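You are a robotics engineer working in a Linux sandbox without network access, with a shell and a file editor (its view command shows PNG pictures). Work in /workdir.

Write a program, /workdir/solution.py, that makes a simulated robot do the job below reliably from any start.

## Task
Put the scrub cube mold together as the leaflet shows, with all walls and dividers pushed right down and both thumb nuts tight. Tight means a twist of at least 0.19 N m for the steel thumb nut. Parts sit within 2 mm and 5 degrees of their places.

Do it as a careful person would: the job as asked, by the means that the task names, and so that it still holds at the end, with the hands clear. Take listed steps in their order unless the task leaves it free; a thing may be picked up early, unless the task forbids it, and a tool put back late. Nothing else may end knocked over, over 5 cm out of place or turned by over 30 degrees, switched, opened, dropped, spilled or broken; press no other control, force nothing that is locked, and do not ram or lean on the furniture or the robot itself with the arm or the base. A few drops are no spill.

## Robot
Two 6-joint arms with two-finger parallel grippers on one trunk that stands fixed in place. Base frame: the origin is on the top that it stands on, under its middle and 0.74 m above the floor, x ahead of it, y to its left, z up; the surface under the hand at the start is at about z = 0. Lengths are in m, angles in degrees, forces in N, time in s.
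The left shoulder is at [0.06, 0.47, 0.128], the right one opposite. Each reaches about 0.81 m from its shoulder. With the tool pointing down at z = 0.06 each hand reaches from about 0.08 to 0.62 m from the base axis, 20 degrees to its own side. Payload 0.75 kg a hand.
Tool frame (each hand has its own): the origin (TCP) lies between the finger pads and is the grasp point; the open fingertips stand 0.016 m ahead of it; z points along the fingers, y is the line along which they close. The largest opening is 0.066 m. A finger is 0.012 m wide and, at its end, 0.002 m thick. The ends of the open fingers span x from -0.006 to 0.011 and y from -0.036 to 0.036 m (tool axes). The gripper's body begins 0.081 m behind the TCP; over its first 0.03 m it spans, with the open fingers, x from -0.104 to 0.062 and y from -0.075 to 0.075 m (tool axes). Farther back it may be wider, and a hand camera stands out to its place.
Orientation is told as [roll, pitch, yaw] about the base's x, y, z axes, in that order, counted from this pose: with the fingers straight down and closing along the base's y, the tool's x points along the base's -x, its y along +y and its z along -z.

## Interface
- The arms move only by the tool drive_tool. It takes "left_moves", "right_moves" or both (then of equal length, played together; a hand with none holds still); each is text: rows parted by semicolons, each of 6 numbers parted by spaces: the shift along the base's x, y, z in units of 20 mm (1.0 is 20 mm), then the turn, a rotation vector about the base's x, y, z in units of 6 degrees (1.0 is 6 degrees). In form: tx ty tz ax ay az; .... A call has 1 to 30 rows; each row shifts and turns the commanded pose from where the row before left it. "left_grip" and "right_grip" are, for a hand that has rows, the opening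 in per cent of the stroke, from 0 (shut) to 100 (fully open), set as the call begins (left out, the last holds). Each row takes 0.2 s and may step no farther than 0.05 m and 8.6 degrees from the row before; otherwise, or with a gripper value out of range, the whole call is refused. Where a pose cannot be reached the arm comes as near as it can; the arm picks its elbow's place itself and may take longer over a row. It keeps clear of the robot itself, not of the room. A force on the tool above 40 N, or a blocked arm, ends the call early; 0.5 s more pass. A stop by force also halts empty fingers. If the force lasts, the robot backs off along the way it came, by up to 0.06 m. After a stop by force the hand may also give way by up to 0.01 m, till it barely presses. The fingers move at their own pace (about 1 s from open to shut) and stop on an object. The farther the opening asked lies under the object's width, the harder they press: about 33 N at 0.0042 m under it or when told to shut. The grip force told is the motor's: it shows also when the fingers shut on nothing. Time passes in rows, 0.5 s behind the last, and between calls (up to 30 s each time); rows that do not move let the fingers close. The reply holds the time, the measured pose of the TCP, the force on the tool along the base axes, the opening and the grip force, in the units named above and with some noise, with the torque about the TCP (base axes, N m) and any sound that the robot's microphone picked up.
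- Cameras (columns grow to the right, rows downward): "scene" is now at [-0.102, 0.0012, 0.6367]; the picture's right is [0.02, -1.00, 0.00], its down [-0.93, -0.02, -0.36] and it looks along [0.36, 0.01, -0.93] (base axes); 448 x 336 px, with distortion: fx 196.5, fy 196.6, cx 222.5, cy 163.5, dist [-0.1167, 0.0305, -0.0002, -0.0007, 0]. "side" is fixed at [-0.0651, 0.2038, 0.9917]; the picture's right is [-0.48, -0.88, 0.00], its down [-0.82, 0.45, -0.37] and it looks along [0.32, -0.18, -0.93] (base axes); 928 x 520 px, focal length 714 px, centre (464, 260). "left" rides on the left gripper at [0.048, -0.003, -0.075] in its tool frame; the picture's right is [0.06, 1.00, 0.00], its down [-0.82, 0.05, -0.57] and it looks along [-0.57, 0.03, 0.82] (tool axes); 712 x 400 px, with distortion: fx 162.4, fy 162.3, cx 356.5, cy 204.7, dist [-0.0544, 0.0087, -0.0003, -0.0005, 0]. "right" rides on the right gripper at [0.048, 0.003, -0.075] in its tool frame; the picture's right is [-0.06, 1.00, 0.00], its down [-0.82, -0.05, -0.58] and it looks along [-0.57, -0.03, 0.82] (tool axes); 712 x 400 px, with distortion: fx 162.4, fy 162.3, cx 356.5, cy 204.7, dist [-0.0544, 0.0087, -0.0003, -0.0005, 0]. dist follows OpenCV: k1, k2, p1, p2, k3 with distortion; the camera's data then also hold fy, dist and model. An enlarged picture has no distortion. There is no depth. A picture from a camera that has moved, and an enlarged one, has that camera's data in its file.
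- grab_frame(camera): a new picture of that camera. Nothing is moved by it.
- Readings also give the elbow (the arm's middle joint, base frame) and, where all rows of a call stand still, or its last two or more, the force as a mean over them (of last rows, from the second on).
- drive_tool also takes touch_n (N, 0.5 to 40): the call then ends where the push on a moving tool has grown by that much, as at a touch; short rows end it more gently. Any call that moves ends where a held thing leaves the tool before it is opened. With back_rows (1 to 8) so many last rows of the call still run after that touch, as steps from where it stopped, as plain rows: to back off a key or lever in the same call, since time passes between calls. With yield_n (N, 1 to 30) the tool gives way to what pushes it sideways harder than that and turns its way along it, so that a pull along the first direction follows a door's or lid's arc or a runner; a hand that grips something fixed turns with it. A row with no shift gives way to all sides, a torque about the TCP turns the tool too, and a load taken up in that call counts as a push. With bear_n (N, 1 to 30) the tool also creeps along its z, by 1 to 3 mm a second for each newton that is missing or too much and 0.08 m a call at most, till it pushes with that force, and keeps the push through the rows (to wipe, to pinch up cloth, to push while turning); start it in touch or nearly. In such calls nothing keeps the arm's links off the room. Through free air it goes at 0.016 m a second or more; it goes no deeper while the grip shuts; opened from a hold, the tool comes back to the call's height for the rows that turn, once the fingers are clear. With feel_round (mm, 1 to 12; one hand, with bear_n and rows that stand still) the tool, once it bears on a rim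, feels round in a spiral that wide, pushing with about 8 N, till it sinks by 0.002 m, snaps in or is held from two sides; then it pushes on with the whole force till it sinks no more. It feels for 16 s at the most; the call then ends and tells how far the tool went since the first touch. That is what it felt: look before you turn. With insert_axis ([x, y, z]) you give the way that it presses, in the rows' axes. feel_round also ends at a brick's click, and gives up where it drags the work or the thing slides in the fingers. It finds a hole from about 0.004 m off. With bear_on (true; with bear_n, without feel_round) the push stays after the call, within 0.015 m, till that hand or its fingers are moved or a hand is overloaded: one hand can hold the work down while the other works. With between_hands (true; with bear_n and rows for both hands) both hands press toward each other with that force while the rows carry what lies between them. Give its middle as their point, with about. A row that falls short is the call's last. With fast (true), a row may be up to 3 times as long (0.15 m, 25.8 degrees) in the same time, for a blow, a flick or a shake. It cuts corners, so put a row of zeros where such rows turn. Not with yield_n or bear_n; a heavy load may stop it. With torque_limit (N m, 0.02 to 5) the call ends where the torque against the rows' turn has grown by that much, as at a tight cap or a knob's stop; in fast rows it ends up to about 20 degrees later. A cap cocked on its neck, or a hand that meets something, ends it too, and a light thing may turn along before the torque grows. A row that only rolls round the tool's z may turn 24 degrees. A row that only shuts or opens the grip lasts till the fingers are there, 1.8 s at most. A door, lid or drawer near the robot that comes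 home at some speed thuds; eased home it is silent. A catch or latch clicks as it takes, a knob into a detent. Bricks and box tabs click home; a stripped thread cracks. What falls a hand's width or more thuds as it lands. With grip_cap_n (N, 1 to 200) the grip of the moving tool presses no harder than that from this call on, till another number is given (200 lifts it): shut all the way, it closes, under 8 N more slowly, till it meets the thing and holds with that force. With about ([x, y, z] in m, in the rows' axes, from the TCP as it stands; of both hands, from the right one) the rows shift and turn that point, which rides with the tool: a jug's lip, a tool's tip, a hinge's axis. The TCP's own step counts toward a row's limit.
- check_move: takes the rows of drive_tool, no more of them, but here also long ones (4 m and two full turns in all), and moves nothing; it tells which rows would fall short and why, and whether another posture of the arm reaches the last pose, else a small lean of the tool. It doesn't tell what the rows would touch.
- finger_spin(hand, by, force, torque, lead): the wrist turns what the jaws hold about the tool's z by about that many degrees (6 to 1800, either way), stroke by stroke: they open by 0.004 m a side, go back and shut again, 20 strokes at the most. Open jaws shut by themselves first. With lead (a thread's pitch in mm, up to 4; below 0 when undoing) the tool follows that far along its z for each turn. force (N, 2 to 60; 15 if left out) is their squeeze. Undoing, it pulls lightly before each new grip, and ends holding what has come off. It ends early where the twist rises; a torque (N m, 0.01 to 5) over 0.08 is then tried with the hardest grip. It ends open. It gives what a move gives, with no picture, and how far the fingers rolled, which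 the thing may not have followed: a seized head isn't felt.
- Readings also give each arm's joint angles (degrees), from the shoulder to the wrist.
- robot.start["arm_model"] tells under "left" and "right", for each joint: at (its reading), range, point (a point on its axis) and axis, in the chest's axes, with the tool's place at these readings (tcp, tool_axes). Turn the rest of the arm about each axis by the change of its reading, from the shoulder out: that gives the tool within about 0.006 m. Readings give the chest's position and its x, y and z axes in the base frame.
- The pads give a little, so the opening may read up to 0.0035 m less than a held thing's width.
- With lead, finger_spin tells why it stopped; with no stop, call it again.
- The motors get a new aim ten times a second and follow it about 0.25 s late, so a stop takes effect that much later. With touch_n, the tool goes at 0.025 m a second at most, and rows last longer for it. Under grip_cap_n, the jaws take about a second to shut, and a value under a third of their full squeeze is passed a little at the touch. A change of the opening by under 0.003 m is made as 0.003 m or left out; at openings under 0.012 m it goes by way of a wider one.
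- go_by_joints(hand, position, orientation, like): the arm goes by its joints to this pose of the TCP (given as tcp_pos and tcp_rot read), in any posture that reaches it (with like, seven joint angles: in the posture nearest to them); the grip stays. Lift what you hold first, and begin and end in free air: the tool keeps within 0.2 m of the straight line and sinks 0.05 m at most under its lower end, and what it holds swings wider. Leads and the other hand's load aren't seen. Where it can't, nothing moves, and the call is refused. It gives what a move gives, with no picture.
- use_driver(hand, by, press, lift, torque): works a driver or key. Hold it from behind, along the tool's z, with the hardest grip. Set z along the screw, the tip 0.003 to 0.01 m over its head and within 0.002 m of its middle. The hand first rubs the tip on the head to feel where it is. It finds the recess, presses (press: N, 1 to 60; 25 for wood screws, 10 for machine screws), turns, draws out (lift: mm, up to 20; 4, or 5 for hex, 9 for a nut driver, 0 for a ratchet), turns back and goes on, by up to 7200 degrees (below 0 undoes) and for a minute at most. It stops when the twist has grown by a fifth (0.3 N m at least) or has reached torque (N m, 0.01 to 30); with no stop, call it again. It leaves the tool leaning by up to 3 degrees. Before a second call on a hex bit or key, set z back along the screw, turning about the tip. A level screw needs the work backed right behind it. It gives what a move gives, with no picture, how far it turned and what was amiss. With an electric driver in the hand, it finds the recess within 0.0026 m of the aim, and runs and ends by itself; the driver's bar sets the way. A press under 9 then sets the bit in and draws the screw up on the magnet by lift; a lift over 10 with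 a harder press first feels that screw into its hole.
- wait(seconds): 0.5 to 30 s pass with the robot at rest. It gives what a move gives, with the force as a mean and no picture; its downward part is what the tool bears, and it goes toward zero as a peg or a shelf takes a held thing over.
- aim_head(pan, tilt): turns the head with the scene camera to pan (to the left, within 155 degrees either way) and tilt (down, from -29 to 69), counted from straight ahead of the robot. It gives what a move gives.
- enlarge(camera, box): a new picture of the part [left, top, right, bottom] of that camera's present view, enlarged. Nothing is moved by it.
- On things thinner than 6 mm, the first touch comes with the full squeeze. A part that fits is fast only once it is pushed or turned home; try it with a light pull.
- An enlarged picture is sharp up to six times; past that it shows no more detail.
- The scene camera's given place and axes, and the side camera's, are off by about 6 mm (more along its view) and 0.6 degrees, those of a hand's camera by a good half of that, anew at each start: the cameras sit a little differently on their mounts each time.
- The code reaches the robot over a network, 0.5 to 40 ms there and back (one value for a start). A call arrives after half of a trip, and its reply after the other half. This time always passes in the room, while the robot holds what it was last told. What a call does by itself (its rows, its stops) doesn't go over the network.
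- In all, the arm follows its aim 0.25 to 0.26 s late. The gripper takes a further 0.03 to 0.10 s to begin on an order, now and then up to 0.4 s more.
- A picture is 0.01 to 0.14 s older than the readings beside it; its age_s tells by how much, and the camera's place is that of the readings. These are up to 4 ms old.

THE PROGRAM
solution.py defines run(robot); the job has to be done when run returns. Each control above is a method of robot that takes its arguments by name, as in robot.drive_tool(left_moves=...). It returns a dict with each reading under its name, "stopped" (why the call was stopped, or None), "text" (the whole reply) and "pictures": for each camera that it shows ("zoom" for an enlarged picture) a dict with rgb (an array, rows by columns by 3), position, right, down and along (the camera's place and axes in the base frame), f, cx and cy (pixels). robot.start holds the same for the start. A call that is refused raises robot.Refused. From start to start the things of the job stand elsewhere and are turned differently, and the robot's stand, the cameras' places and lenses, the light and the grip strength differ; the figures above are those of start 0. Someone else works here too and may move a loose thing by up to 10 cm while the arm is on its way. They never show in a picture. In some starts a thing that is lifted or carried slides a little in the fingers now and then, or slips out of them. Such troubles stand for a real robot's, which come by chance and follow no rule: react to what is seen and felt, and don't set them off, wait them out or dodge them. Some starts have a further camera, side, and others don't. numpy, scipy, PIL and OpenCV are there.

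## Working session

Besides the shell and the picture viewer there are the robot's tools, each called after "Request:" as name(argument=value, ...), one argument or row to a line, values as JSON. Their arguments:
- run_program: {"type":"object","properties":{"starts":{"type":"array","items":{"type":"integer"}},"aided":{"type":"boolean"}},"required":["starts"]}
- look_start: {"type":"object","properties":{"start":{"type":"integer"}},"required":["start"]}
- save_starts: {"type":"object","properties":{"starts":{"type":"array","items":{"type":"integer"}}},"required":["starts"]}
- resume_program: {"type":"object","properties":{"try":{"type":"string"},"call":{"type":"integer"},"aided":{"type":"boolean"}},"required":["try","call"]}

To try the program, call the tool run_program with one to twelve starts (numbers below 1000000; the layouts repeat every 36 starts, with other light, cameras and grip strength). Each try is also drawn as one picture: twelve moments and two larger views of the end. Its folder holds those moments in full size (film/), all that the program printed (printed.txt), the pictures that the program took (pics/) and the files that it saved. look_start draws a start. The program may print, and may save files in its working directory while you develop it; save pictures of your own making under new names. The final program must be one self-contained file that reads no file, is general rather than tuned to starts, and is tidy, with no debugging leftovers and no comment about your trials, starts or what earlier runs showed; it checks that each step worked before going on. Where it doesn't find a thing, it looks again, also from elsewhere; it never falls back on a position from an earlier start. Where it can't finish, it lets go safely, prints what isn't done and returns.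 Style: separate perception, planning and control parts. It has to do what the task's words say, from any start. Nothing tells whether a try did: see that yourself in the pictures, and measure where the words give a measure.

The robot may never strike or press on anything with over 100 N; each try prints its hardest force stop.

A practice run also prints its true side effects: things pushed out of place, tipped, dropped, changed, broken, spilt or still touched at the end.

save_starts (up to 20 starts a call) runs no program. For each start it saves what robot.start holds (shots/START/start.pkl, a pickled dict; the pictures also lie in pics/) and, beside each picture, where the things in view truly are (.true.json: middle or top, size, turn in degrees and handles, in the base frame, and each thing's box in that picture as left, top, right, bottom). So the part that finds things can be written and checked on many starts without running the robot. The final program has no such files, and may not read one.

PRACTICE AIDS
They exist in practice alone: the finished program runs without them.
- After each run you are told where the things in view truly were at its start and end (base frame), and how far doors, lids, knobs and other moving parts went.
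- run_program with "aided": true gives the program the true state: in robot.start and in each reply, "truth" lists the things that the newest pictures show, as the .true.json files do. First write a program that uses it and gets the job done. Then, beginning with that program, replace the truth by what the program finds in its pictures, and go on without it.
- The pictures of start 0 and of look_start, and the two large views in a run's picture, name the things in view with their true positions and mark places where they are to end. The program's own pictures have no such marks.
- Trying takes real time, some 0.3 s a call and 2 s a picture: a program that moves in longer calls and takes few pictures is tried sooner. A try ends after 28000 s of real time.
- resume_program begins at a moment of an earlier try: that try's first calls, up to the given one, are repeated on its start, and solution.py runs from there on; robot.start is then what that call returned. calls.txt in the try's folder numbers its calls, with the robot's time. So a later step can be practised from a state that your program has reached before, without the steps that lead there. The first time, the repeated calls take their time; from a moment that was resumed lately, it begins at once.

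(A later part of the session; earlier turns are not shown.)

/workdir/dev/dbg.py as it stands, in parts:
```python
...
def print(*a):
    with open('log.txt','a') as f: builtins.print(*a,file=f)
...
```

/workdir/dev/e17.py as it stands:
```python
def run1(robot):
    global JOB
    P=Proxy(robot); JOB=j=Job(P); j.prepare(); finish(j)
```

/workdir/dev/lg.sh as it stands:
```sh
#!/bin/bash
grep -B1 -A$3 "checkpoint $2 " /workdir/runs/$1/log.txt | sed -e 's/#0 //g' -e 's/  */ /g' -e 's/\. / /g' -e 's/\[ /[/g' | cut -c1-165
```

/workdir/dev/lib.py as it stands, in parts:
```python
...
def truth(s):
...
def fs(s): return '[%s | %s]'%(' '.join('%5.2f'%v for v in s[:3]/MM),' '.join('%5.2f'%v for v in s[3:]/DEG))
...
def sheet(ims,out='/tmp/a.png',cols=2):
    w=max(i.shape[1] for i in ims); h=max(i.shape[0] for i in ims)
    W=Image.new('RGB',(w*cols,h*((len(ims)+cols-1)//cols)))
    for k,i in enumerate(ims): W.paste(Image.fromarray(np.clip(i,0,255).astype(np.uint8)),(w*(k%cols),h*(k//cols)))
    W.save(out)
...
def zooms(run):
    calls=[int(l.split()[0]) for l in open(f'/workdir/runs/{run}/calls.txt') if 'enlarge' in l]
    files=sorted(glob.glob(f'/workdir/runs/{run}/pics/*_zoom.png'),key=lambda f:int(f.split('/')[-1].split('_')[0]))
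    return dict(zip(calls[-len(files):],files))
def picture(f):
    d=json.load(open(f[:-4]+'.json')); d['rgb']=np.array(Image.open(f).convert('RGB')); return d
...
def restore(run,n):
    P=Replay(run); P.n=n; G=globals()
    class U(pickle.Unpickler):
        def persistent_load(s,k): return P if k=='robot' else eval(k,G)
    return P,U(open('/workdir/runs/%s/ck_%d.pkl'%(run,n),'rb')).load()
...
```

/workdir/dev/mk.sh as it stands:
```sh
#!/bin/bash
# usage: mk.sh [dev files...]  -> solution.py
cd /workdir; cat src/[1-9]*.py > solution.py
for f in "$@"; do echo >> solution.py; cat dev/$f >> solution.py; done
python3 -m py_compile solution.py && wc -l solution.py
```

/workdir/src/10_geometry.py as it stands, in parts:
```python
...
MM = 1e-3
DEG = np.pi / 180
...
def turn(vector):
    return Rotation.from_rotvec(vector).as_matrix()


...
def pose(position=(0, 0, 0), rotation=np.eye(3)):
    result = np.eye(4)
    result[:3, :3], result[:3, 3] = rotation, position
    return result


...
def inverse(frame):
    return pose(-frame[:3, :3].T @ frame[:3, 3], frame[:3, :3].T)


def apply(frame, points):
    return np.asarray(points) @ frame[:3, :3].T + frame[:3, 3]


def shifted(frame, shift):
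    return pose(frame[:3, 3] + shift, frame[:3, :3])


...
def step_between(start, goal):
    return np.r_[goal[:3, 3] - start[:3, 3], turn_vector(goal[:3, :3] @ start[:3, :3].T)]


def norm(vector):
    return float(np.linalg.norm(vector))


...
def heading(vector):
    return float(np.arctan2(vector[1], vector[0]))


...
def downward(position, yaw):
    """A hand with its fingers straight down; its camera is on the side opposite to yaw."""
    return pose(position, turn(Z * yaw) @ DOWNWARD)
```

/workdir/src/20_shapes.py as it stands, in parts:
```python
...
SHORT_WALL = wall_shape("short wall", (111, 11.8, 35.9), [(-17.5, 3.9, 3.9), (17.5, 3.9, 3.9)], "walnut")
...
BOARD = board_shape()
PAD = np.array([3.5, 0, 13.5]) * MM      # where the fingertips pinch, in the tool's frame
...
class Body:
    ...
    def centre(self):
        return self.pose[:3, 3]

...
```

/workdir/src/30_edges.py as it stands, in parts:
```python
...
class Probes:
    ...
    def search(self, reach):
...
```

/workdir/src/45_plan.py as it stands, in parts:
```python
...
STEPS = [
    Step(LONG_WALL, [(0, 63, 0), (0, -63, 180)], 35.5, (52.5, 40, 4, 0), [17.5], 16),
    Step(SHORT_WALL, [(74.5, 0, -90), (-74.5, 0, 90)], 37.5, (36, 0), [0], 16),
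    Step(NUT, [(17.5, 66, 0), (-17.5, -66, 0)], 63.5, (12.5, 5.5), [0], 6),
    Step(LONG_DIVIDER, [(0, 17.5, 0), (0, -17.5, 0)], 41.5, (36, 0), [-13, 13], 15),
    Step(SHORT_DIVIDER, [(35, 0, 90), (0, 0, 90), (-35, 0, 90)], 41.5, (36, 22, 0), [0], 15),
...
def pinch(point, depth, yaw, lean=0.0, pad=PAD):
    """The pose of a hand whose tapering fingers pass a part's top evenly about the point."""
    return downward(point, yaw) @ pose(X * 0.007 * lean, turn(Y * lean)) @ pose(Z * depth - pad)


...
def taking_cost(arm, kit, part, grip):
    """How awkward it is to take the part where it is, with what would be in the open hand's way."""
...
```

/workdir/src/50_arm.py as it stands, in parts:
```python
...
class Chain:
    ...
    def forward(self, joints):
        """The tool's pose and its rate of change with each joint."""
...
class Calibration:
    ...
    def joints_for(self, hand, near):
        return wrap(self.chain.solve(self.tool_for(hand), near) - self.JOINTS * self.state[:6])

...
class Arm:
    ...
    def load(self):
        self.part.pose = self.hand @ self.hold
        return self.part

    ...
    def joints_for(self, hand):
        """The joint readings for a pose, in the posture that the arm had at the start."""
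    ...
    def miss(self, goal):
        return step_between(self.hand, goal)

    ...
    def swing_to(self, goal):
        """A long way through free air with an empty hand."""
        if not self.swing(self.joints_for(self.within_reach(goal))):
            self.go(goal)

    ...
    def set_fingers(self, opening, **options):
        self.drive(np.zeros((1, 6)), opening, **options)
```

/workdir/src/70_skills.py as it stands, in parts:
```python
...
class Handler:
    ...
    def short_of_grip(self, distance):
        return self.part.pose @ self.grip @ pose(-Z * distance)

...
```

```bash
cd /workdir && cat > /tmp/t.py <<'EOF'
exec(open('/workdir/dev/lib.py').read())
A=np.array([(-1.9,0,16.5),(-12.1,0,-13.5)])*MM; B=np.array([(9,0,16.5),(13.1,0,-4.5)])*MM
for lean in range(-35,36,5):
    o=[]
    for d in (15,13,11):
        h=downward((0,0,0),0)@pose(0*X,turn(Y*lean*DEG))@pose(Z*d*MM-PAD)
        xs=[]
        for E in (A,B):
            a,b=apply(h,E); xs+=[a[0],(a+(b-a)*(0-a[2])/(b[2]-a[2]))[0]]
        o+=[(max(xs)-min(xs))/MM,(max(xs)+min(xs))/2/MM,apply(h,PAD)[2]/MM]
    print(lean,np.array(o))
EOF
python3 /tmp/t.py; dev/lg.sh 024_start59 $(grep "checkpoint.*lower" runs/024_start59/log.txt | tail -1 | cut -d' ' -f3) 60 | grep lowe | cut -c1-80
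```

```text
-35 [ 27.49   1.   -12.29  25.8    0.7  -10.65  24.1    0.41  -9.01]
-30 [ 25.41   0.97 -12.99  23.9    0.73 -11.26  22.39   0.48  -9.53]
-25 [ 23.44   0.78 -13.59  22.12   0.59 -11.78  20.81   0.41  -9.97]
-20 [ 21.56   0.45 -14.1   20.43   0.33 -12.22  19.29   0.22 -10.34]
-15 [ 20.78   0.54 -14.49  19.71   0.43 -12.56  18.63   0.32 -10.63]
-10 [ 20.52   0.78 -14.77  19.45   0.66 -12.8   18.39   0.54 -10.83]
-5 [ 20.44   1.01 -14.94  19.37   0.88 -12.95  18.31   0.75 -10.96]
0 [ 20.53   1.25 -15.    19.46   1.11 -13.    18.39   0.96 -11.  ]
5 [ 20.82   1.51 -14.94  19.73   1.35 -12.95  18.64   1.19 -10.96]
10 [ 21.29   1.8  -14.77  20.17   1.62 -12.8   19.06   1.45 -10.83]
15 [ 23.09   1.58 -14.49  21.8    1.45 -12.56  20.51   1.32 -10.63]
20 [ 25.32   1.33 -14.1   23.81   1.26 -12.22  22.3    1.19 -10.34]
25 [ 27.7    1.26 -13.59  25.96   1.23 -11.78  24.22   1.21  -9.97]
30 [ 30.31   1.39 -12.99  28.34   1.41 -11.26  26.36   1.42  -9.53]
35 [ 33.29   1.81 -12.29  31.05   1.84 -10.65  28.81   1.87  -9.01]
== checkpoint 799 lower t=681
 lowe 0 [0.63 -1.16 44.28 | -0.19 -1.76 0.15] c802 F-1,-1,3.9 #162 0.96 v3 0.92 
 lowe 0 [0.71 0.54 35.88 | 0.41 -1.90 0.19] c808 F-1,-1,4.9 0.92 v3 0.93 T [-0.4
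 lowe 0 [0.72 0.03 32.18 | 0.21 -1.55 0.23] c813 F1,-0,3.3 0.91 v3 0.93 T [-0.1 
 lowe 0 [0.33 -0.10 21.99 | 0.12 -0.41 0.03] c819 F0,-1,3.8 0.96 v3 #163 0.93 T 
 lowe 0 [0.83 -0.04 19.18 | -0.11 -0.29 0.34] c824 F-0,-1,3.9 0.97 v3 0.94 T [0.
 lowe 0 [0.85 -0.13 14.53 | -0.10 -0.38 0.21] c828 F-0,-0,4.8 0.96 v3 0.93 T [0.
 lowe 0 [0.61 -0.01 10.56 | -0.00 0.26 -0.05] c832 F-1,0,6.9 #165 1.00 v2 0.94 T
 lowe 0 [0.19 0.06 9.88 | 0.09 0.36 -0.11] c836 F-3,2,11.1 1.00 v3 0.93 T [-0.2 
 lowe 1 [0.01 0.02 10.63 | 0.13 0.08 -0.22] c841 F-2,-0,11.0 0.99 v3 0.93 T [0.7
 lowe 2 [0.15 -0.08 10.69 | 0.22 -0.05 0.03] c848 F-1,2,10.0 0.97 v3 #166 0.94 T
 lowe 3 [0.33 0.01 10.14 | 0.04 0.21 -0.17] c853 F-2,1,9.6 1.00 v3 0.93 T [0.3 3
 lowe 4 [0.02 0.06 10.68 | 0.02 -0.02 -0.15] c859 F-2,2,10.0 0.98 v3 0.93 T [0.6
 lowe 5 [0.45 0.04 10.49 | 0.12 0.08 0.11] c864 F-1,3,7.9 #169 1.00 v3 0.93 T [0
 lowe 6 [-0.18 0.20 11.18 | 0.02 0.35 -0.14] c871 F-3,2,14.9 1.00 v3 0.92 T [0.9
 lowe 7 [0.16 -0.03 10.40 | 0.11 0.03 0.04] c878 F-2,0,10.7 1.00 v3 0.94 T [0.9 
 lowe 8 [0.38 0.26 10.00 | 0.03 0.25 -0.04] c883 F-0,-1,11.4 1.00 v3 #170 0.93 T
 lowe 9 [0.02 0.27 10.33 | 0.09 0.24 -0.15] c890 F-4,5,15.1 0.99 v3 0.92 T [0.6 
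 lowe 10 [0.55 0.09 9.84 | 0.25 0.28 0.15] c897 F-1,1,11.5 1.00 v3 0.93 T [0.3 3
 lowe 11 [0.48 0.18 8.30 | 0.32 0.41 -0.20] c904 F-2,2,10.3 #173 0.99 v3 0.93 T 
 lowe 0 [0.25 0.18 5.79 | 0.29 0.67 -0.19] c910 F-4,2,16.7 1.00 v3 0.92 T [-0 4 
 lowe 0 [0.28 0.11 4.95 | 0.14 0.39 -0.15] c915 F-5,5,15.5 1.00 v3 0.91 T [0.9 3
 lowe 0 [0.30 0.19 4.36 | 0.20 0.36 -0.10] c920 F-3,2,15.8 1.00 v3 #174 0.92 T [
 lowe 1 [0.35 0.11 4.31 | 0.18 0.06 -0.17] c926 F-3,2,10.8 1.00 v3 0.91 T [1 3.9
 lowe 2 [0.38 -0.08 4.27 | -0.11 0.06 0.07] c931 F-3,1,10.4 1.00 v3 0.91 T [0.7 
 lowe 0 [0.23 -0.04 4.03 | -0.06 0.45 -0.12] c936 F-4,3,15.1 #177 1.00 v3 0.92 T
 lowe 1 [0.35 -0.05 3.95 | 0.00 0.38 -0.18] c941 F-2,-2,11.3 1.00 v3 0.93 T [0.8
 lowe 2 [0.48 -0.14 4.04 | -0.33 0.00 0.09] c948 F-2,1,9.8 1.00 v3 0.91 T [0.8 3
 lowe 3 [0.38 0.02 3.90 | -0.01 0.24 -0.11] c953 F-2,3,10.8 1.00 v3 #178 0.93 T 
 lowe 4 [0.45 0.09 3.97 | 0.01 -0.19 -0.07] c960 F-3,3,11.8 1.00 v3 0.91 T [0.8 
 lowe 5 [0.38 -0.03 3.78 | -0.03 0.30 0.08] c965 F-2,2,12.1 1.00 v3 0.92 T [0.9 
 lowe 6 [0.34 0.03 3.53 | 0.06 0.23 -0.17] c971 F-5,3,14.6 #181 1.00 v3 0.91 T [
 lowe 7 [0.42 -0.03 3.45 | -0.07 0.14 0.07] c978 F-3,1,12.4 1.00 v3 0.91 T [0.7 
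 lowe 8 [0.58 -0.09 3.27 | -0.14 0.25 -0.08] c983 F-4,6,15.7 1.00 v3 0.92 T [-0 
 lowe 9 [0.40 -0.01 2.97 | -0.02 0.12 -0.16] c990 F-4,3,15.0 1.00 v3 #182 0.91 T
 lowe 0 [0.39 0.11 2.77 | 0.15 0.08 -0.10] c995 F-2,2,12.3 1.00 v3 0.91 T [0.5 3
 lowe 1 [0.44 -0.10 2.63 | -0.07 0.01 -0.10] c1002 F-2,3,10.4 1.00 v3 0.91 T [0.
 lowe 2 [0.40 -0.03 2.57 | -0.14 0.05 -0.00] c1007 F-3,5,9.5 #185 1.00 v3 0.91 T
 lowe 3 [0.87 -0.04 2.56 | -0.08 -0.12 -0.08] c1012 F-2,5,8.4 1.00 v3 0.93 T [0.
 lowe 4 [0.44 0.06 2.41 | 0.02 0.11 -0.05] c1019 F-2,2,13.2 1.00 v3 0.92 T [0.8 
 lowered t=780
```

```bash
cd /workdir && grep -n "checkpoint" runs/024_start42/log.txt | head -12; sed -n '/checkpoint 17[0-9] short/,/checkpoint 245/p' runs/024_start42/log.txt | cut -c1-220; sed -n 176,197p runs/024_start42/calls.txt | cut -c1-250
```

```text
19:== checkpoint 69 long wall t=50
26:== checkpoint 83 lower t=64
38:== checkpoint 112 long wall t=82
44:== checkpoint 126 lower t=97
56:== checkpoint 150 short wall t=112
61:== checkpoint 164 lower t=126
74:== checkpoint 193 short wall t=144
79:== checkpoint 207 clear t=154
80:== checkpoint 211 afresh t=160
84:== checkpoint 219 short wall t=160
89:== checkpoint 233 clear t=172
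90:== checkpoint 237 afresh t=178
176 133.1 s enlarge
177 134.2 s drive_tool
178 134.2 s enlarge
179 135.4 s drive_tool
180 135.4 s enlarge
181 136.7 s drive_tool
182 136.7 s enlarge
183 137.6 s drive_tool
184 138.5 s drive_tool
185 138.5 s enlarge
186 139.6 s drive_tool
187 140.3 s drive_tool
188 141.2 s drive_tool
189 142.3 s drive_tool
190 143.7 s drive_tool
191 143.7 s enlarge
192 143.8 s enlarge
193 143.8 s enlarge
194 146.3 s go_by_joints
195 147.4 s drive_tool
196 147.4 s enlarge
197 148.7 s drive_tool
```

```bash
cd /workdir; sed -n 74,95p runs/024_start42/log.txt | cut -c1-260; sed -n 195,212p runs/024_start42/calls.txt | cut -c1-250; cat > /tmp/t.py <<'EOF'
exec(open('/workdir/dev/lib.py').read())
z=zooms('024_start42'); print([k for k in z if 193<k<212])
sheet([picture(z[k])['rgb'] for k in (196,198,200,206)])
P,j=restore('024_start42',207); a=j.arms[0]; h=j.handlers[0]
print(np.degrees(a.joints),np.degrees(a.joints_for(h.short_of_grip(0))),fs(a.miss(h.short_of_grip(0))),a.opening,a.force, a.hand, fs(step_between(a.reading,a.command)))
print(a.chain.points)
EOF
python3 /tmp/t.py
```

```text
== checkpoint 193 short wall t=144
MOVE short wall left [296.   5.] from [162. 380.  24.] yaw 30 roll 3 pitch 6  cost 14.4 lean 30
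  way False 1.00 0.72
  #41 part  [ 2.14 -1.49  0.19 |  0.58  0.78 -0.03] 1.00 73
Looking afresh: the fingers did not close on the short wall.
== checkpoint 207 clear t=154
== checkpoint 211 afresh t=160
SURVEY short wall 1 c213..219 rest 0.96 0.45 0.24 0.24
  FOUND #47 0.97 [162. 380.  23.] yaw 30 roll 3 pitch 6 T [14.1 -7.1  1.1] [0.8 1.4] foot 0
  TRUE [([0.307, 0.149, 0.047], 0.0, 0), ([0.176, 0.373, 0.024], 29.0, 7)]
== checkpoint 219 short wall t=160
MOVE short wall left [295.   7.] from [162. 380.  23.] yaw 30 roll 3 pitch 6  cost 13.9 lean 30
  way False 1.00 0.72
  #48 part  [ 1.51 -1.63  0.80 |  0.83  0.44 -0.12] 1.00 74
Looking afresh: the fingers did not close on the short wall.
== checkpoint 233 clear t=172
== checkpoint 237 afresh t=178
SURVEY short wall 1 c239..245 rest 0.96 0.54 0.29 0.28
  FOUND #54 0.97 [162. 380.  23.] yaw 30 roll 3 pitch 6 T [14.4 -6.9  0.5] [0.8 0.2] foot 0
  TRUE [([0.307, 0.149, 0.047], 0.0, 0), ([0.176, 0.373, 0.024], 29.0, 7)]
== checkpoint 245 short wall t=178
MOVE short wall left [295.   7.] from [162. 380.  23.] yaw 30 roll 3 pitch 6  cost 14.4 lean 30
195 147.4 s drive_tool
196 147.4 s enlarge
197 148.7 s drive_tool
198 148.7 s enlarge
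199 149.5 s drive_tool
200 149.5 s enlarge
201 150.7 s drive_tool
202 150.7 s enlarge
203 151.9 s drive_tool
204 151.9 s enlarge
205 153.0 s drive_tool
206 153.1 s enlarge
207 154.2 s drive_tool
208 155.1 s drive_tool
209 156.7 s drive_tool
210 159.2 s go_by_joints
211 160.3 s drive_tool
212 160.3 s enlarge
[196, 198, 200, 202, 204, 206]Traceback (most recent call last):
  File "/tmp/t.py", line 4, in <module>
    P,j=restore('024_start42',207); a=j.arms[0]; h=j.handlers[0]
        ~~~~~~~^^^^^^^^^^^^^^^^^^^
  File "<string>", line 51, in restore
  File "<string>", line 50, in persistent_load
  File "<string>", line 1, in <module>
NameError: name 'Refused' is not defined
```

View /tmp/a.png

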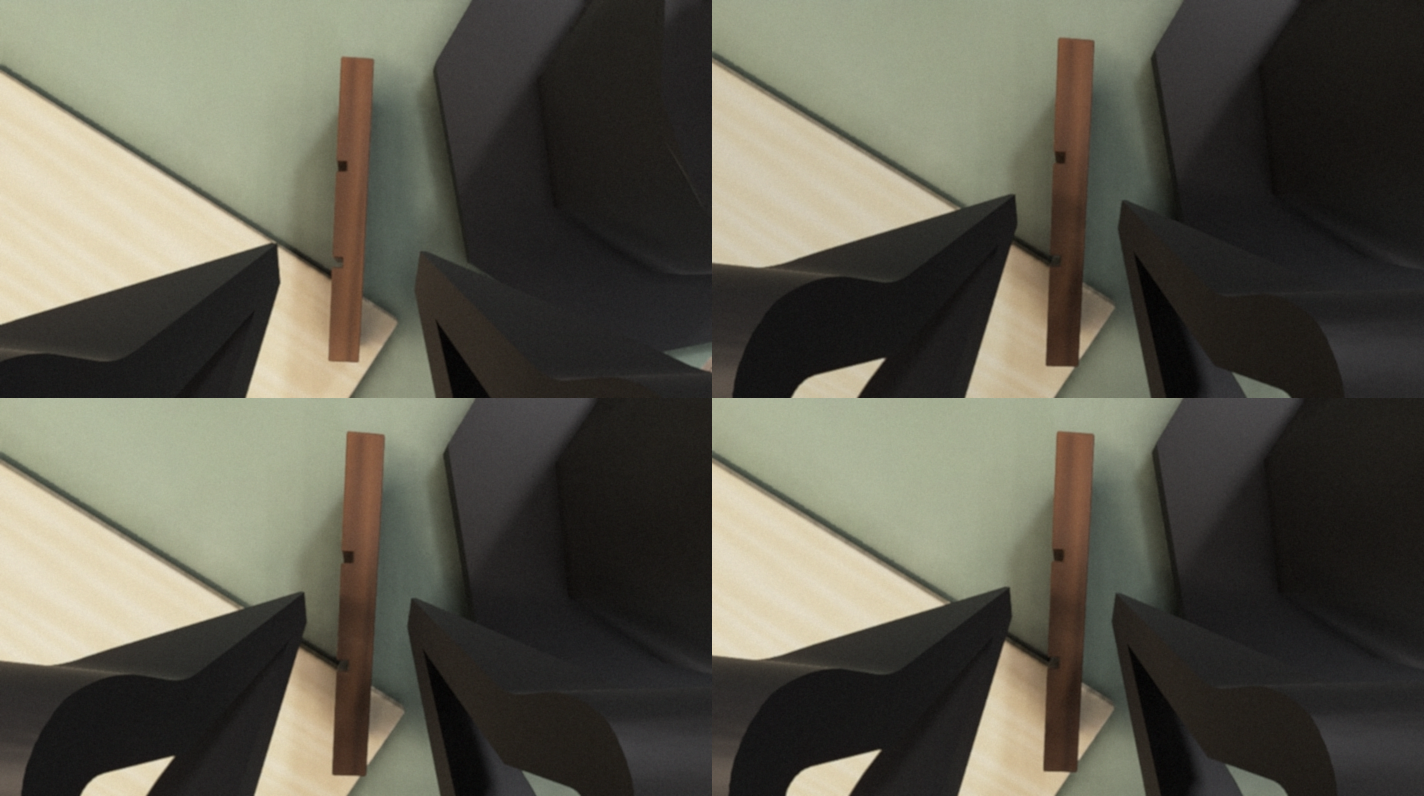

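```bash
cd /workdir && sed -i "s/return P if k=='robot' else eval(k,G)/return P if k=='robot' else RuntimeError if k=='Refused' else eval(k,G)/" dev/lib.py && python3 /tmp/t.py; cat > /tmp/t2.py <<'EOF'
exec(open('/workdir/dev/lib.py').read())
for s in range(36):
    T=truth(s); b=[t for t in T if t.shape is BOARD][0]
    print(s,'board',(b.centre[:2]/MM).round(),[( tuple((t.centre/MM).round().astype(int).tolist()),round(heading(t.pose[:3,0])/DEG),t.tilt, round(norm(t.centre[:2]-[.06,.47])/MM)) for t in T if t.shape is SHORT_WALL], pickle.load(open(f'/workdir/shots/{s}/start.pkl','rb'))['arm_model']['left']['point'][1])
EOF
python3 /tmp/t2.py
```

```text
[196, 198, 200, 202, 204, 206]
[ 13.93 -18.88 148.04  19.76  68.33  27.41] [ 15.37 -15.86 151.61  21.77  61.7   25.67] [-7.90 -3.99 -23.43 | -0.38 -0.08  0.07] 0.0 [ 2.3 -0.2  3.9] [[-0.81 -0.49 -0.34  0.17]
 [-0.43  0.87 -0.24  0.38]
 [ 0.41 -0.05 -0.91  0.06]
 [ 0.    0.    0.    1.  ]] [-7.89 -4.74 -24.25 | -0.88 -0.16 -0.20]
[[0.06 0.47 0.08]
 [0.06 0.47 0.13]
 [0.11 0.44 0.43]
 [0.28 0.33 0.45]
 [0.36 0.28 0.47]
 [0.36 0.28 0.36]]
0 board [287.  75.] [((153, 318, 27), 92, 0, 178), ((257, 307, 27), -90, 0, 256)] [0.06, 0.47, 0.0]
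1 board [337.  75.] [((210, 347, 27), -35, 0, 194), ((307, 307, 27), -90, 0, 296)] [0.06, 0.47, 0.0]
2 board [287.  75.] [((29, 197, 18), -87, 0, 275), ((257, 307, 27), -90, 0, 256)] [0.06, 0.47, 0.0]
3 board [287.  75.] [((175, 355, 27), 165, 0, 163), ((257, 307, 27), -90, 0, 256)] [0.06, 0.47, 0.0]
4 board [287.  75.] [((165, 299, 27), 101, 0, 201), ((257, 307, 27), -90, 0, 256)] [0.06, 0.47, 0.0]
5 board [337.  75.] [((163, 326, 23), -166, 6, 177), ((324, 292, 27), -99, 0, 318)] [0.06, 0.47, 0.0]
6 board [337.  75.] [((176, 373, 24), 29, 7, 151), ((307, 297, 27), -94, 0, 302)] [0.06, 0.47, 0.0]
7 board [337.  75.] [((180, 305, 24), 18, 7, 204), ((285, 286, 27), 77, 0, 291)] [0.06, 0.47, 0.0]
8 board [287.  75.] [((176, 348, 27), 45, 0, 168), ((257, 307, 27), -90, 0, 256)] [0.06, 0.47, 0.0]
9 board [287.  75.] [((169, 344, 27), -126, 0, 167), ((257, 307, 27), -90, 0, 256)] [0.06, 0.47, 0.0]
10 board [337. 125.] [((209, 401, 27), -132, 0, 164), ((307, 357, 27), -90, 0, 272)] [0.06, 0.47, 0.0]
11 board [287.  75.] [((79, 243, 18), -104, 0, 228), ((257, 307, 27), -90, 0, 256)] [0.06, 0.47, 0.0]
12 board [287.  75.] [((191, 352, 27), 123, 0, 176), ((257, 307, 27), -90, 0, 256)] [0.06, 0.47, 0.0]
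13 board [287.  75.] [((168, 349, 27), -126, 0, 162), ((257, 307, 27), -90, 0, 256)] [0.06, 0.47, 0.0]
14 board [287.  75.] [((164, 302, 27), -134, 0, 198), ((257, 307, 27), -90, 0, 256)] [0.06, 0.47, 0.0]
15 board [337. 125.] [((85, 291, 18), -93, 0, 181), ((307, 357, 27), -90, 0, 272)] [0.06, 0.47, 0.0]
16 board [287.  75.] [((10, 270, 18), -118, 0, 206), ((257, 307, 27), -90, 0, 256)] [0.06, 0.47, 0.0]
17 board [337. 125.] [((242, 427, 27), 149, 0, 187), ((292, 321, 27), -106, 0, 276)] [0.06, 0.47, 0.0]
18 board [287.  75.] [((116, 265, 23), -37, 6, 213), ((250, 257, 27), -105, 0, 285)] [0.06, 0.47, 0.0]
19 board [287.  75.] [((113, 311, 23), -19, 6, 168), ((244, 284, 27), 118, 0, 262)] [0.06, 0.47, 0.0]
20 board [287.  75.] [((85, 264, 18), 84, 0, 208), ((245, 297, 27), 70, 0, 253)] [0.06, 0.47, 0.0]
21 board [287.  75.] [((68, 162, 18), -118, 0, 308), ((255, 263, 27), 73, 0, 284)] [0.06, 0.47, 0.0]
22 board [287.  75.] [((120, 326, 23), 146, 7, 156), ((280, 270, 27), 99, 0, 297)] [0.06, 0.47, 0.0]
23 board [287.  75.] [((120, 328, 11), -122, 96, 154), ((278, 283, 27), -81, 0, 287)] [0.06, 0.47, 0.0]
24 board [337. 125.] [((220, 419, 27), 41, 0, 168), ((307, 357, 27), -90, 0, 272)] [0.06, 0.47, 0.0]
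25 board [287.  75.] [((185, 289, 27), -74, 0, 220), ((246, 265, 27), -92, 0, 277)] [0.06, 0.47, 0.0]
26 board [337. 125.] [((221, 442, 27), -119, 0, 163), ((307, 357, 27), -90, 0, 272)] [0.06, 0.47, 0.0]
27 board [337. 125.] [((198, 343, 27), 27, 10, 188), ((307, 357, 27), -90, 0, 272)] [0.06, 0.47, 0.0]
28 board [337. 125.] [((227, 430, 27), -64, 0, 172), ((307, 357, 27), -90, 0, 272)] [0.06, 0.47, 0.0]
29 board [337.  75.] [((214, 329, 27), -87, 0, 209), ((297, 285, 27), -110, 0, 301)] [0.06, 0.47, 0.0]
30 board [337. 125.] [((214, 436, 27), 48, 0, 158), ((307, 357, 27), -90, 0, 272)] [0.06, 0.47, 0.0]
31 board [337. 125.] [((211, 436, 27), 38, 0, 155), ((307, 357, 27), -90, 0, 272)] [0.06, 0.47, 0.0]
32 board [337. 125.] [((106, 282, 18), 78, 0, 194), ((307, 357, 27), -90, 0, 272)] [0.06, 0.47, 0.0]
33 board [337.  75.] [((183, 377, 6), 90, 90, 154), ((307, 307, 27), -90, 0, 296)] [0.06, 0.47, 0.0]
34 board [287.  75.] [((119, 283, 6), -73, 90, 196), ((257, 307, 27), -90, 0, 256)] [0.06, 0.47, 0.0]
35 board [287.  75.] [((140, 325, 26), 179, 8, 166), ((257, 254, 27), 88, 0, 292)] [0.06, 0.47, 0.0]
```

```bash
cd /workdir && cat > dev/e21.py <<'EOF'
def run1(robot):
    global JOB
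    P,j=restore(robot,'024_start42',193); JOB=j
    a=j.arms[0]; step=STEPS[1]; part=[p for p in j.kit.loose if p.shape is SHORT_WALL][0]
    part.pose=shifted(part.pose,np.array([.014,-.007,0])*0)
    first=True
    for yaw in (0,np.pi):
        a.swing_to(shifted(part.pose@pinch(step.grip_points[0],.016,yaw),np.array([.03,-.03,.1]))); a.set_fingers(0.032)
        print('yaw',yaw,np.degrees(a.joints))
        for x in (-30,0,30):
            for lean in (-30,-15,0,15,30):
                g=part.pose@pinch(step.grip_points[0]+X*x*MM,.016,yaw,lean*DEG)
                q=a.joints_for(g); tool=a.chain.forward(q)[0]
                rows=[step_between(a.command,tool@pose(-Z*.05)),step_between(tool@pose(-Z*.05),tool)]
                t0=time.time()
                r=P.check_move(left_moves='; '.join(' '.join('%.4f'%v for v in row/a.ROW_UNITS) for row in rows))
                if first: print({k:v for k,v in r.items() if k not in('truth','pictures')},time.time()-t0); first=False
                print(x,lean,np.degrees(q).round(),'%.1f'%taking_cost(a,j.kit,part,inverse(part.pose)@g),r['text'][:400].replace('\n',' '))
EOF
dev/mk.sh dbg.py e17.py e21.py
```

```text
1992 solution.py
```

Request:
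resume_program(
  try="024_start42",
  call=193,
  aided=true,
)

```text
start 42: the program ran to its end; ended at 151 s after 34 calls; force stops 0; side effects: none; picture: runs/028_start42/film.png
truly, at the start (base frame, m): long mold wall middle [0.432, 0.307, 0.029], turned -90.0 degrees; short mold wall middle [0.307, 0.297, 0.027], turned -94.0 degrees; long divider middle [0.391, -0.15, 0.031], turned -90.0 degrees; long mold wall middle [0.37, 0.307, 0.029], turned -90.0 degrees; short mold wall middle [0.176, 0.373, 0.024], turned 29.0 degrees; long divider middle [0.436, -0.15, 0.031], turned -90.0 degrees; short divider middle [0.258, -0.15, 0.031], turned -90.0 degrees; short divider middle [0.303, -0.15, 0.031], turned -90.0 degrees; short divider middle [0.346, -0.15, 0.031], turned -90.0 degrees; steel thumb nut middle [0.434, 0.04, 0.017], turned 0.0 degrees; steel thumb nut middle [0.434, 0.11, 0.017], turned 0.0 degrees; mold base middle [0.307, 0.075, 0.043], turned -90.0 degrees; mold parts board middle [0.337, 0.075, 0.011], turned -90.0 degrees; mold leaflet middle [0.575, 0.079, 0.133], turned -89.0 degrees
truly, at the end (base frame, m): long mold wall middle [0.244, 0.074, 0.045], turned 90.0 degrees; short mold wall middle [0.307, 0.149, 0.047], turned 0.0 degrees; long divider middle [0.391, -0.15, 0.031], turned -90.0 degrees; long mold wall middle [0.37, 0.074, 0.045], turned -90.0 degrees; short mold wall middle [0.176, 0.373, 0.024], turned 29.0 degrees; long divider middle [0.436, -0.15, 0.031], turned -90.0 degrees; short divider middle [0.258, -0.15, 0.031], turned -90.0 degrees; short divider middle [0.303, -0.15, 0.031], turned -90.0 degrees; short divider middle [0.346, -0.15, 0.031], turned -90.0 degrees; steel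 thumb nut middle [0.434, 0.04, 0.017], turned 0.0 degrees; steel thumb nut middle [0.434, 0.11, 0.017], turned 0.0 degrees; mold base middle [0.307, 0.075, 0.043], turned -90.0 degrees; mold parts board middle [0.337, 0.075, 0.011], turned -90.0 degrees
```

```bash
cd /workdir && cut -c1-420 runs/028_start42/log.txt
```

```text
yaw 0 [ 46.74 -34.2  138.    -5.89  71.38  73.16]
{'stopped': None, 'text': "left hand would fall short: row 2 (row 2: the arm would meet the robot's body; short by 0.048 m and 0.0 degrees; no clear posture reaches the last pose from here; it does with the tool turned by [22.0, 10.0, 18.0] degrees about the base axes)", 'left hand would fall short': "row 2 (row 2: the arm would meet the robot's body; short by 0.048 m and 0.0 degrees; no clear posture reaches the las
-30 -30 [ 96. -17. 158. -34.  64. 144.] 23.8 left hand would fall short: row 2 (row 2: the arm would meet the robot's body; short by 0.048 m and 0.0 degrees; no clear posture reaches the last pose from here; it does with the tool turned by [22.0, 10.0, 18.0] degrees about the base axes)
-30 -15 [ 81. -28. 159. -26.  56. 122.] 20.4 left hand would fall short: row 2 (row 2: the arm would meet the robot's body; short by 0.051 m and 0.0 degrees; no clear posture reaches the last pose from here; it does with the tool turned by [9.0, 28.0, 7.0] degrees about the base axes)
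-30 0 [ 61. -33. 159.  -8.  51.  90.] 18.9 left hand would fall short: row 2 (row 2: the arm would meet the robot's body; short by 0.051 m and 0.0 degrees; no clear posture reaches the last pose from here; it does with the tool turned by [27.0, 12.0, 3.0] degrees about the base axes)
-30 15 [ 39. -30. 158.  12.  52.  56.] 23.4 left hand would fall short: row 2 (row 2: the arm would meet the robot's body; short by 0.051 m and 0.0 degrees; no clear posture reaches the last pose from here; it does with the tool turned by [27.0, 12.0, -4.0] degrees about the base axes)
-30 30 [ 23. -21. 156.  24.  59.  32.] 21.6 left hand would fall short: row 2 (row 2: the arm would meet the robot's body; short by 0.055 m and 1.0 degrees; no clear posture reaches the last pose from here; it does with the tool turned by [9.0, 27.0, -10.0] degrees about the base axes)
0 -30 [ 86. -21. 160. -39.  62. 137.] 19.0 left hand would fall short: row 1, 2 (row 1: the arm would meet the robot's body; short by 0.008 m and 3.0 degrees; no clear posture reaches the last pose from here; it does with the tool turned by [22.0, 10.0, 18.0] degrees about the base axes)
0 -15 [ 69. -31. 160. -27.  54. 110.] 22.4 left hand would fall short: row 2 (row 2: the arm would meet the robot's body; short by 0.053 m and 0.0 degrees; no clear posture reaches the last pose from here; it does with the tool turned by [9.0, 28.0, 7.0] degrees about the base axes)
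0 0 [ 47. -33. 159.  -7.  50.  76.] 22.8 left hand would fall short: row 2 (row 2: the arm would meet the robot's body; short by 0.047 m and 0.0 degrees; no clear posture reaches the last pose from here; it does with the tool turned by [10.0, 28.0, 1.0] degrees about the base axes)
0 15 [ 28. -27. 156.  11.  54.  46.] 17.8 left hand would fall short: row 2 (row 2: the arm would meet the robot's body; short by 0.04 m and 0.0 degrees; no clear posture reaches the last pose from here; it does with the tool turned by [10.0, 28.0, -4.0] degrees about the base axes)
0 30 [ 16. -17. 152.  21.  62.  26.] 9.8 left hand would fall short: row 2 (row 2: the arm would meet the robot's body; short by 0.038 m and 0.0 degrees; no clear posture reaches the last pose from here; it does with the tool turned by [-13.0, 27.0, -3.0] degrees about the base axes)
30 -30 [ 75. -25. 162. -43.  59. 128.] 21.2 left hand would fall short: row 2 (row 2: the arm would meet the robot's body; short by 0.05 m and 1.0 degrees; no clear posture reaches the last pose from here; it does with the tool turned by [6.0, 27.0, 13.0] degrees about the base axes)
30 -15 [ 55. -32. 160. -28.  50.  98.] 18.4 left hand would fall short: row 2 (row 2: the arm would meet the robot's body; short by 0.034 m and 0.0 degrees; no clear posture reaches the last pose from here; it does with the tool turned by [4.0, 14.0, 4.0] degrees about the base axes)
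30 0 [ 35. -31. 157.  -6.  49.  63.] 12.4 left hand would fall short: row 2 (row 2: the arm would meet the robot's body; short by 0.016 m and 0.0 degrees; no clear posture reaches the last pose from here; it does with the tool turned by [-6.0, 14.0, -1.0] degrees about the base axes)
30 15 [ 20. -24. 153.  11.  55.  37.] 5.4 every row is in reach
30 30 [ 10. -13. 148.  19.  64.  22.] 0.7 every row is in reach
yaw 3.141592653589793 [  49.    -33.88  138.39   -6.03   71.55 -105.17]
-30 -30 [  25.  -22.  156.   24.   60. -146.] 23.2 left hand would fall short: row 2 (row 2: the arm would meet the robot's body; short by 0.054 m and 1.0 degrees; no clear posture reaches the last pose from here; it does with the tool turned by [25.0, 11.0, -12.0] degrees about the base axes)
-30 -15 [  42.  -31.  158.   11.   53. -121.] 22.4 left hand would fall short: row 2 (row 2: the arm would meet the robot's body; short by 0.051 m and 0.0 degrees; no clear posture reaches the last pose from here; it does with the tool turned by [27.0, 12.0, -4.0] degrees about the base axes)
-30 0 [ 64. -33. 159.  -9.  51. -86.] 16.2 left hand would fall short: row 2 (row 2: the arm would meet the robot's body; short by 0.049 m and 0.0 degrees; no clear posture reaches the last pose from here; it does with the tool turned by [27.0, 12.0, 4.0] degrees about the base axes)
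-30 15 [ 84. -26. 159. -25.  56. -55.] 22.2 left hand would fall short: row 2 (row 2: the arm would meet the robot's body; short by 0.048 m and 0.0 degrees; no clear posture reaches the last pose from here; it does with the tool turned by [25.0, 12.0, 11.0] degrees about the base axes)
-30 30 [ 98. -15. 157. -34.  64. -34.] 23.2 left hand would fall short: row 2 (row 2: the arm would meet the robot's body; short by 0.049 m and 1.0 degrees; no clear posture reaches the last pose from here; it does with the tool turned by [22.0, 10.0, 18.0] degrees about the base axes)
0 -30 [  17.  -19.  153.   22.   62. -152.] 12.7 left hand would fall short: row 2 (row 2: the arm would meet the robot's body; short by 0.04 m and 0.0 degrees; no clear posture reaches the last pose from here; it does with the tool turned by [25.0, 11.0, -12.0] degrees about the base axes)
0 -15 [  31.  -28.  156.   11.   54. -131.] 20.4 left hand would fall short: row 2 (row 2: the arm would meet the robot's body; short by 0.039 m and 0.0 degrees; no clear posture reaches the last pose from here; it does with the tool turned by [27.0, 12.0, -4.0] degrees about the base axes)
0 0 [  51.  -33.  159.   -8.   50. -100.] 23.4 left hand would fall short: row 2 (row 2: the arm would meet the robot's body; short by 0.048 m and 0.0 degrees; no clear posture reaches the last pose from here; it does with the tool turned by [27.0, 12.0, 4.0] degrees about the base axes)
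0 15 [ 72. -30. 160. -27.  54. -66.] 21.0 left hand would fall short: row 2 (row 2: the arm would meet the robot's body; short by 0.053 m and 0.0 degrees; no clear posture reaches the last pose from here; it does with the tool turned by [25.0, 12.0, 11.0] degrees about the base axes)
0 30 [ 88. -19. 160. -38.  62. -41.] 18.5 left hand would fall short: row 1, 2 (row 1: the arm would meet the robot's body; short by 0.008 m and 3.0 degrees; no clear posture reaches the last pose from here; it does with the tool turned by [22.0, 10.0, 18.0] degrees about the base axes)
30 -30 [  11.  -15.  149.   19.   64. -157.] 2.0 left hand would fall short: row 2 (row 2: the arm would meet the robot's body; short by 0.008 m and 0.0 degrees; another posture of the arm reaches the last pose)
30 -15 [  22.  -25.  153.   10.   55. -140.] 8.0 left hand would fall short: row 2 (row 2: the arm would meet the robot's body; short by 0.012 m and 0.0 degrees; no clear posture reaches the last pose from here; it does with the tool turned by [14.0, 6.0, -2.0] degrees about the base axes)
30 0 [  38.  -31.  157.   -6.   49. -113.] 15.4 left hand would fall short: row 2 (row 2: the arm would meet the robot's body; short by 0.026 m and 0.0 degrees; no clear posture reaches the last pose from here; it does with the tool turned by [5.0, 14.0, 1.0] degrees about the base axes)
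30 15 [ 59. -31. 160. -28.  51. -78.] 20.5 left hand would fall short: row 2 (row 2: the arm would meet the robot's body; short by 0.04 m and 0.0 degrees; no clear posture reaches the last pose from here; it does with the tool turned by [25.0, 12.0, 11.0] degrees about the base axes)
30 30 [ 77. -23. 162. -43.  58. -49.] 21.9 left hand would fall short: row 1, 2 (row 1: the arm would meet the robot's body; short by 0.003 m and 1.0 degrees; no clear posture reaches the last pose from here; it does with the tool turned by [22.0, 10.0, 18.0] degrees about the base axes)
```

```bash
cd /workdir && sed -n 2p runs/028_start42/log.txt | rev | cut -c1-60 | rev; cat > dev/e21.py <<'EOF'
import re
def run1(robot):
    global JOB
    P,j=restore(robot,'024_start42',193); JOB=j
    a=j.arms[0]; S=np.array([.06,.47,0])
    a.swing_to(downward((.22,.3,.15),-45*DEG)); a.set_fingers(0.032)
    for z,yaw,lean in ((.02,0,0),(.04,0,0),(.04,90,0),(.04,0,25),(.04,0,-25),(.07,0,0),(.07,90,0),(.1,90,0)):
        o=[]
        for ang in (0,-15,-30,-45,-60,-75,-90):
            d=np.array([np.cos(ang*DEG),np.sin(ang*DEG),0])
            A,B=[downward(S+d*r+Z*z,(ang+yaw)*DEG)@pose(rotation=turn(Y*lean*DEG)) for r in (.21,.11)]
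            rows=[step_between(a.command,A),step_between(A,B)]
            r=P.check_move(left_moves='; '.join(' '.join('%.4f'%v for v in row/a.ROW_UNITS) for row in rows))
            m=re.search(r'row (\d): (.*?); short by ([\d.]+) m',r['text'])
            o.append('%d%s'%(110+1000*float(m[3]),'' if 'body' in m[2] and m[1]=='2' else '(%s %s)'%(m[1],m[2])) if m else 'ok')
        print(z,yaw,lean,o)
EOF
dev/mk.sh dbg.py e17.py e21.py
```

```text
1990 solution.pybash: rev: command not found
bash: rev: command not found
```

Request:
resume_program(
  try="024_start42",
  call=193,
  aided=true,
)

```text
start 42: the program ran to its end; ended at 147 s after 58 calls; force stops 0; side effects: none; picture: runs/029_start42/film.png
truly, at the start (base frame, m): long mold wall middle [0.432, 0.307, 0.029], turned -90.0 degrees; short mold wall middle [0.307, 0.297, 0.027], turned -94.0 degrees; long divider middle [0.391, -0.15, 0.031], turned -90.0 degrees; long mold wall middle [0.37, 0.307, 0.029], turned -90.0 degrees; short mold wall middle [0.176, 0.373, 0.024], turned 29.0 degrees; long divider middle [0.436, -0.15, 0.031], turned -90.0 degrees; short divider middle [0.258, -0.15, 0.031], turned -90.0 degrees; short divider middle [0.303, -0.15, 0.031], turned -90.0 degrees; short divider middle [0.346, -0.15, 0.031], turned -90.0 degrees; steel thumb nut middle [0.434, 0.04, 0.017], turned 0.0 degrees; steel thumb nut middle [0.434, 0.11, 0.017], turned 0.0 degrees; mold base middle [0.307, 0.075, 0.043], turned -90.0 degrees; mold parts board middle [0.337, 0.075, 0.011], turned -90.0 degrees; mold leaflet middle [0.575, 0.079, 0.133], turned -89.0 degrees
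truly, at the end (base frame, m): long mold wall middle [0.244, 0.074, 0.045], turned 90.0 degrees; short mold wall middle [0.307, 0.149, 0.047], turned 0.0 degrees; long divider middle [0.391, -0.15, 0.031], turned -90.0 degrees; long mold wall middle [0.37, 0.074, 0.045], turned -90.0 degrees; short mold wall middle [0.176, 0.373, 0.024], turned 29.0 degrees; long divider middle [0.436, -0.15, 0.031], turned -90.0 degrees; short divider middle [0.258, -0.15, 0.031], turned -90.0 degrees; short divider middle [0.303, -0.15, 0.031], turned -90.0 degrees; short divider middle [0.346, -0.15, 0.031], turned -90.0 degrees; steel thumb nut middle [0.434, 0.04, 0.017], turned 0.0 degrees; steel thumb nut middle [0.434, 0.11, 0.017], turned 0.0 degrees; mold base middle [0.307, 0.075, 0.043], turned -90.0 degrees; mold parts board middle [0.337, 0.075, 0.011], turned -90.0 degrees; mold leaflet middle [0.575, 0.079, 0.133], turned -89.0 degrees
```

```bash
cd /workdir && cut -c1-420 runs/029_start42/log.txt
```

```text
0.02 0 0 ['138', '143', '146', '146', '142', '140', '160']
0.04 0 0 ['137', '140', '143', '143', '141', '134', '139']
0.04 90 0 ['155', '155', '155', '156', '155', '148', '153']
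0.04 0 25 ['124', '128', '132', '132', '127', '119', '125']
0.04 0 -25 ['193', '200', '203', '198', '193', '194', '203']
0.07 0 0 ['126', '130', '133', '131', '129', '122', '128']
0.07 90 0 ['144', '145', '144', '145', '144', '137', '145']
0.1 90 0 ['129', '116', 'ok', 'ok', '130', '123', '130']
```

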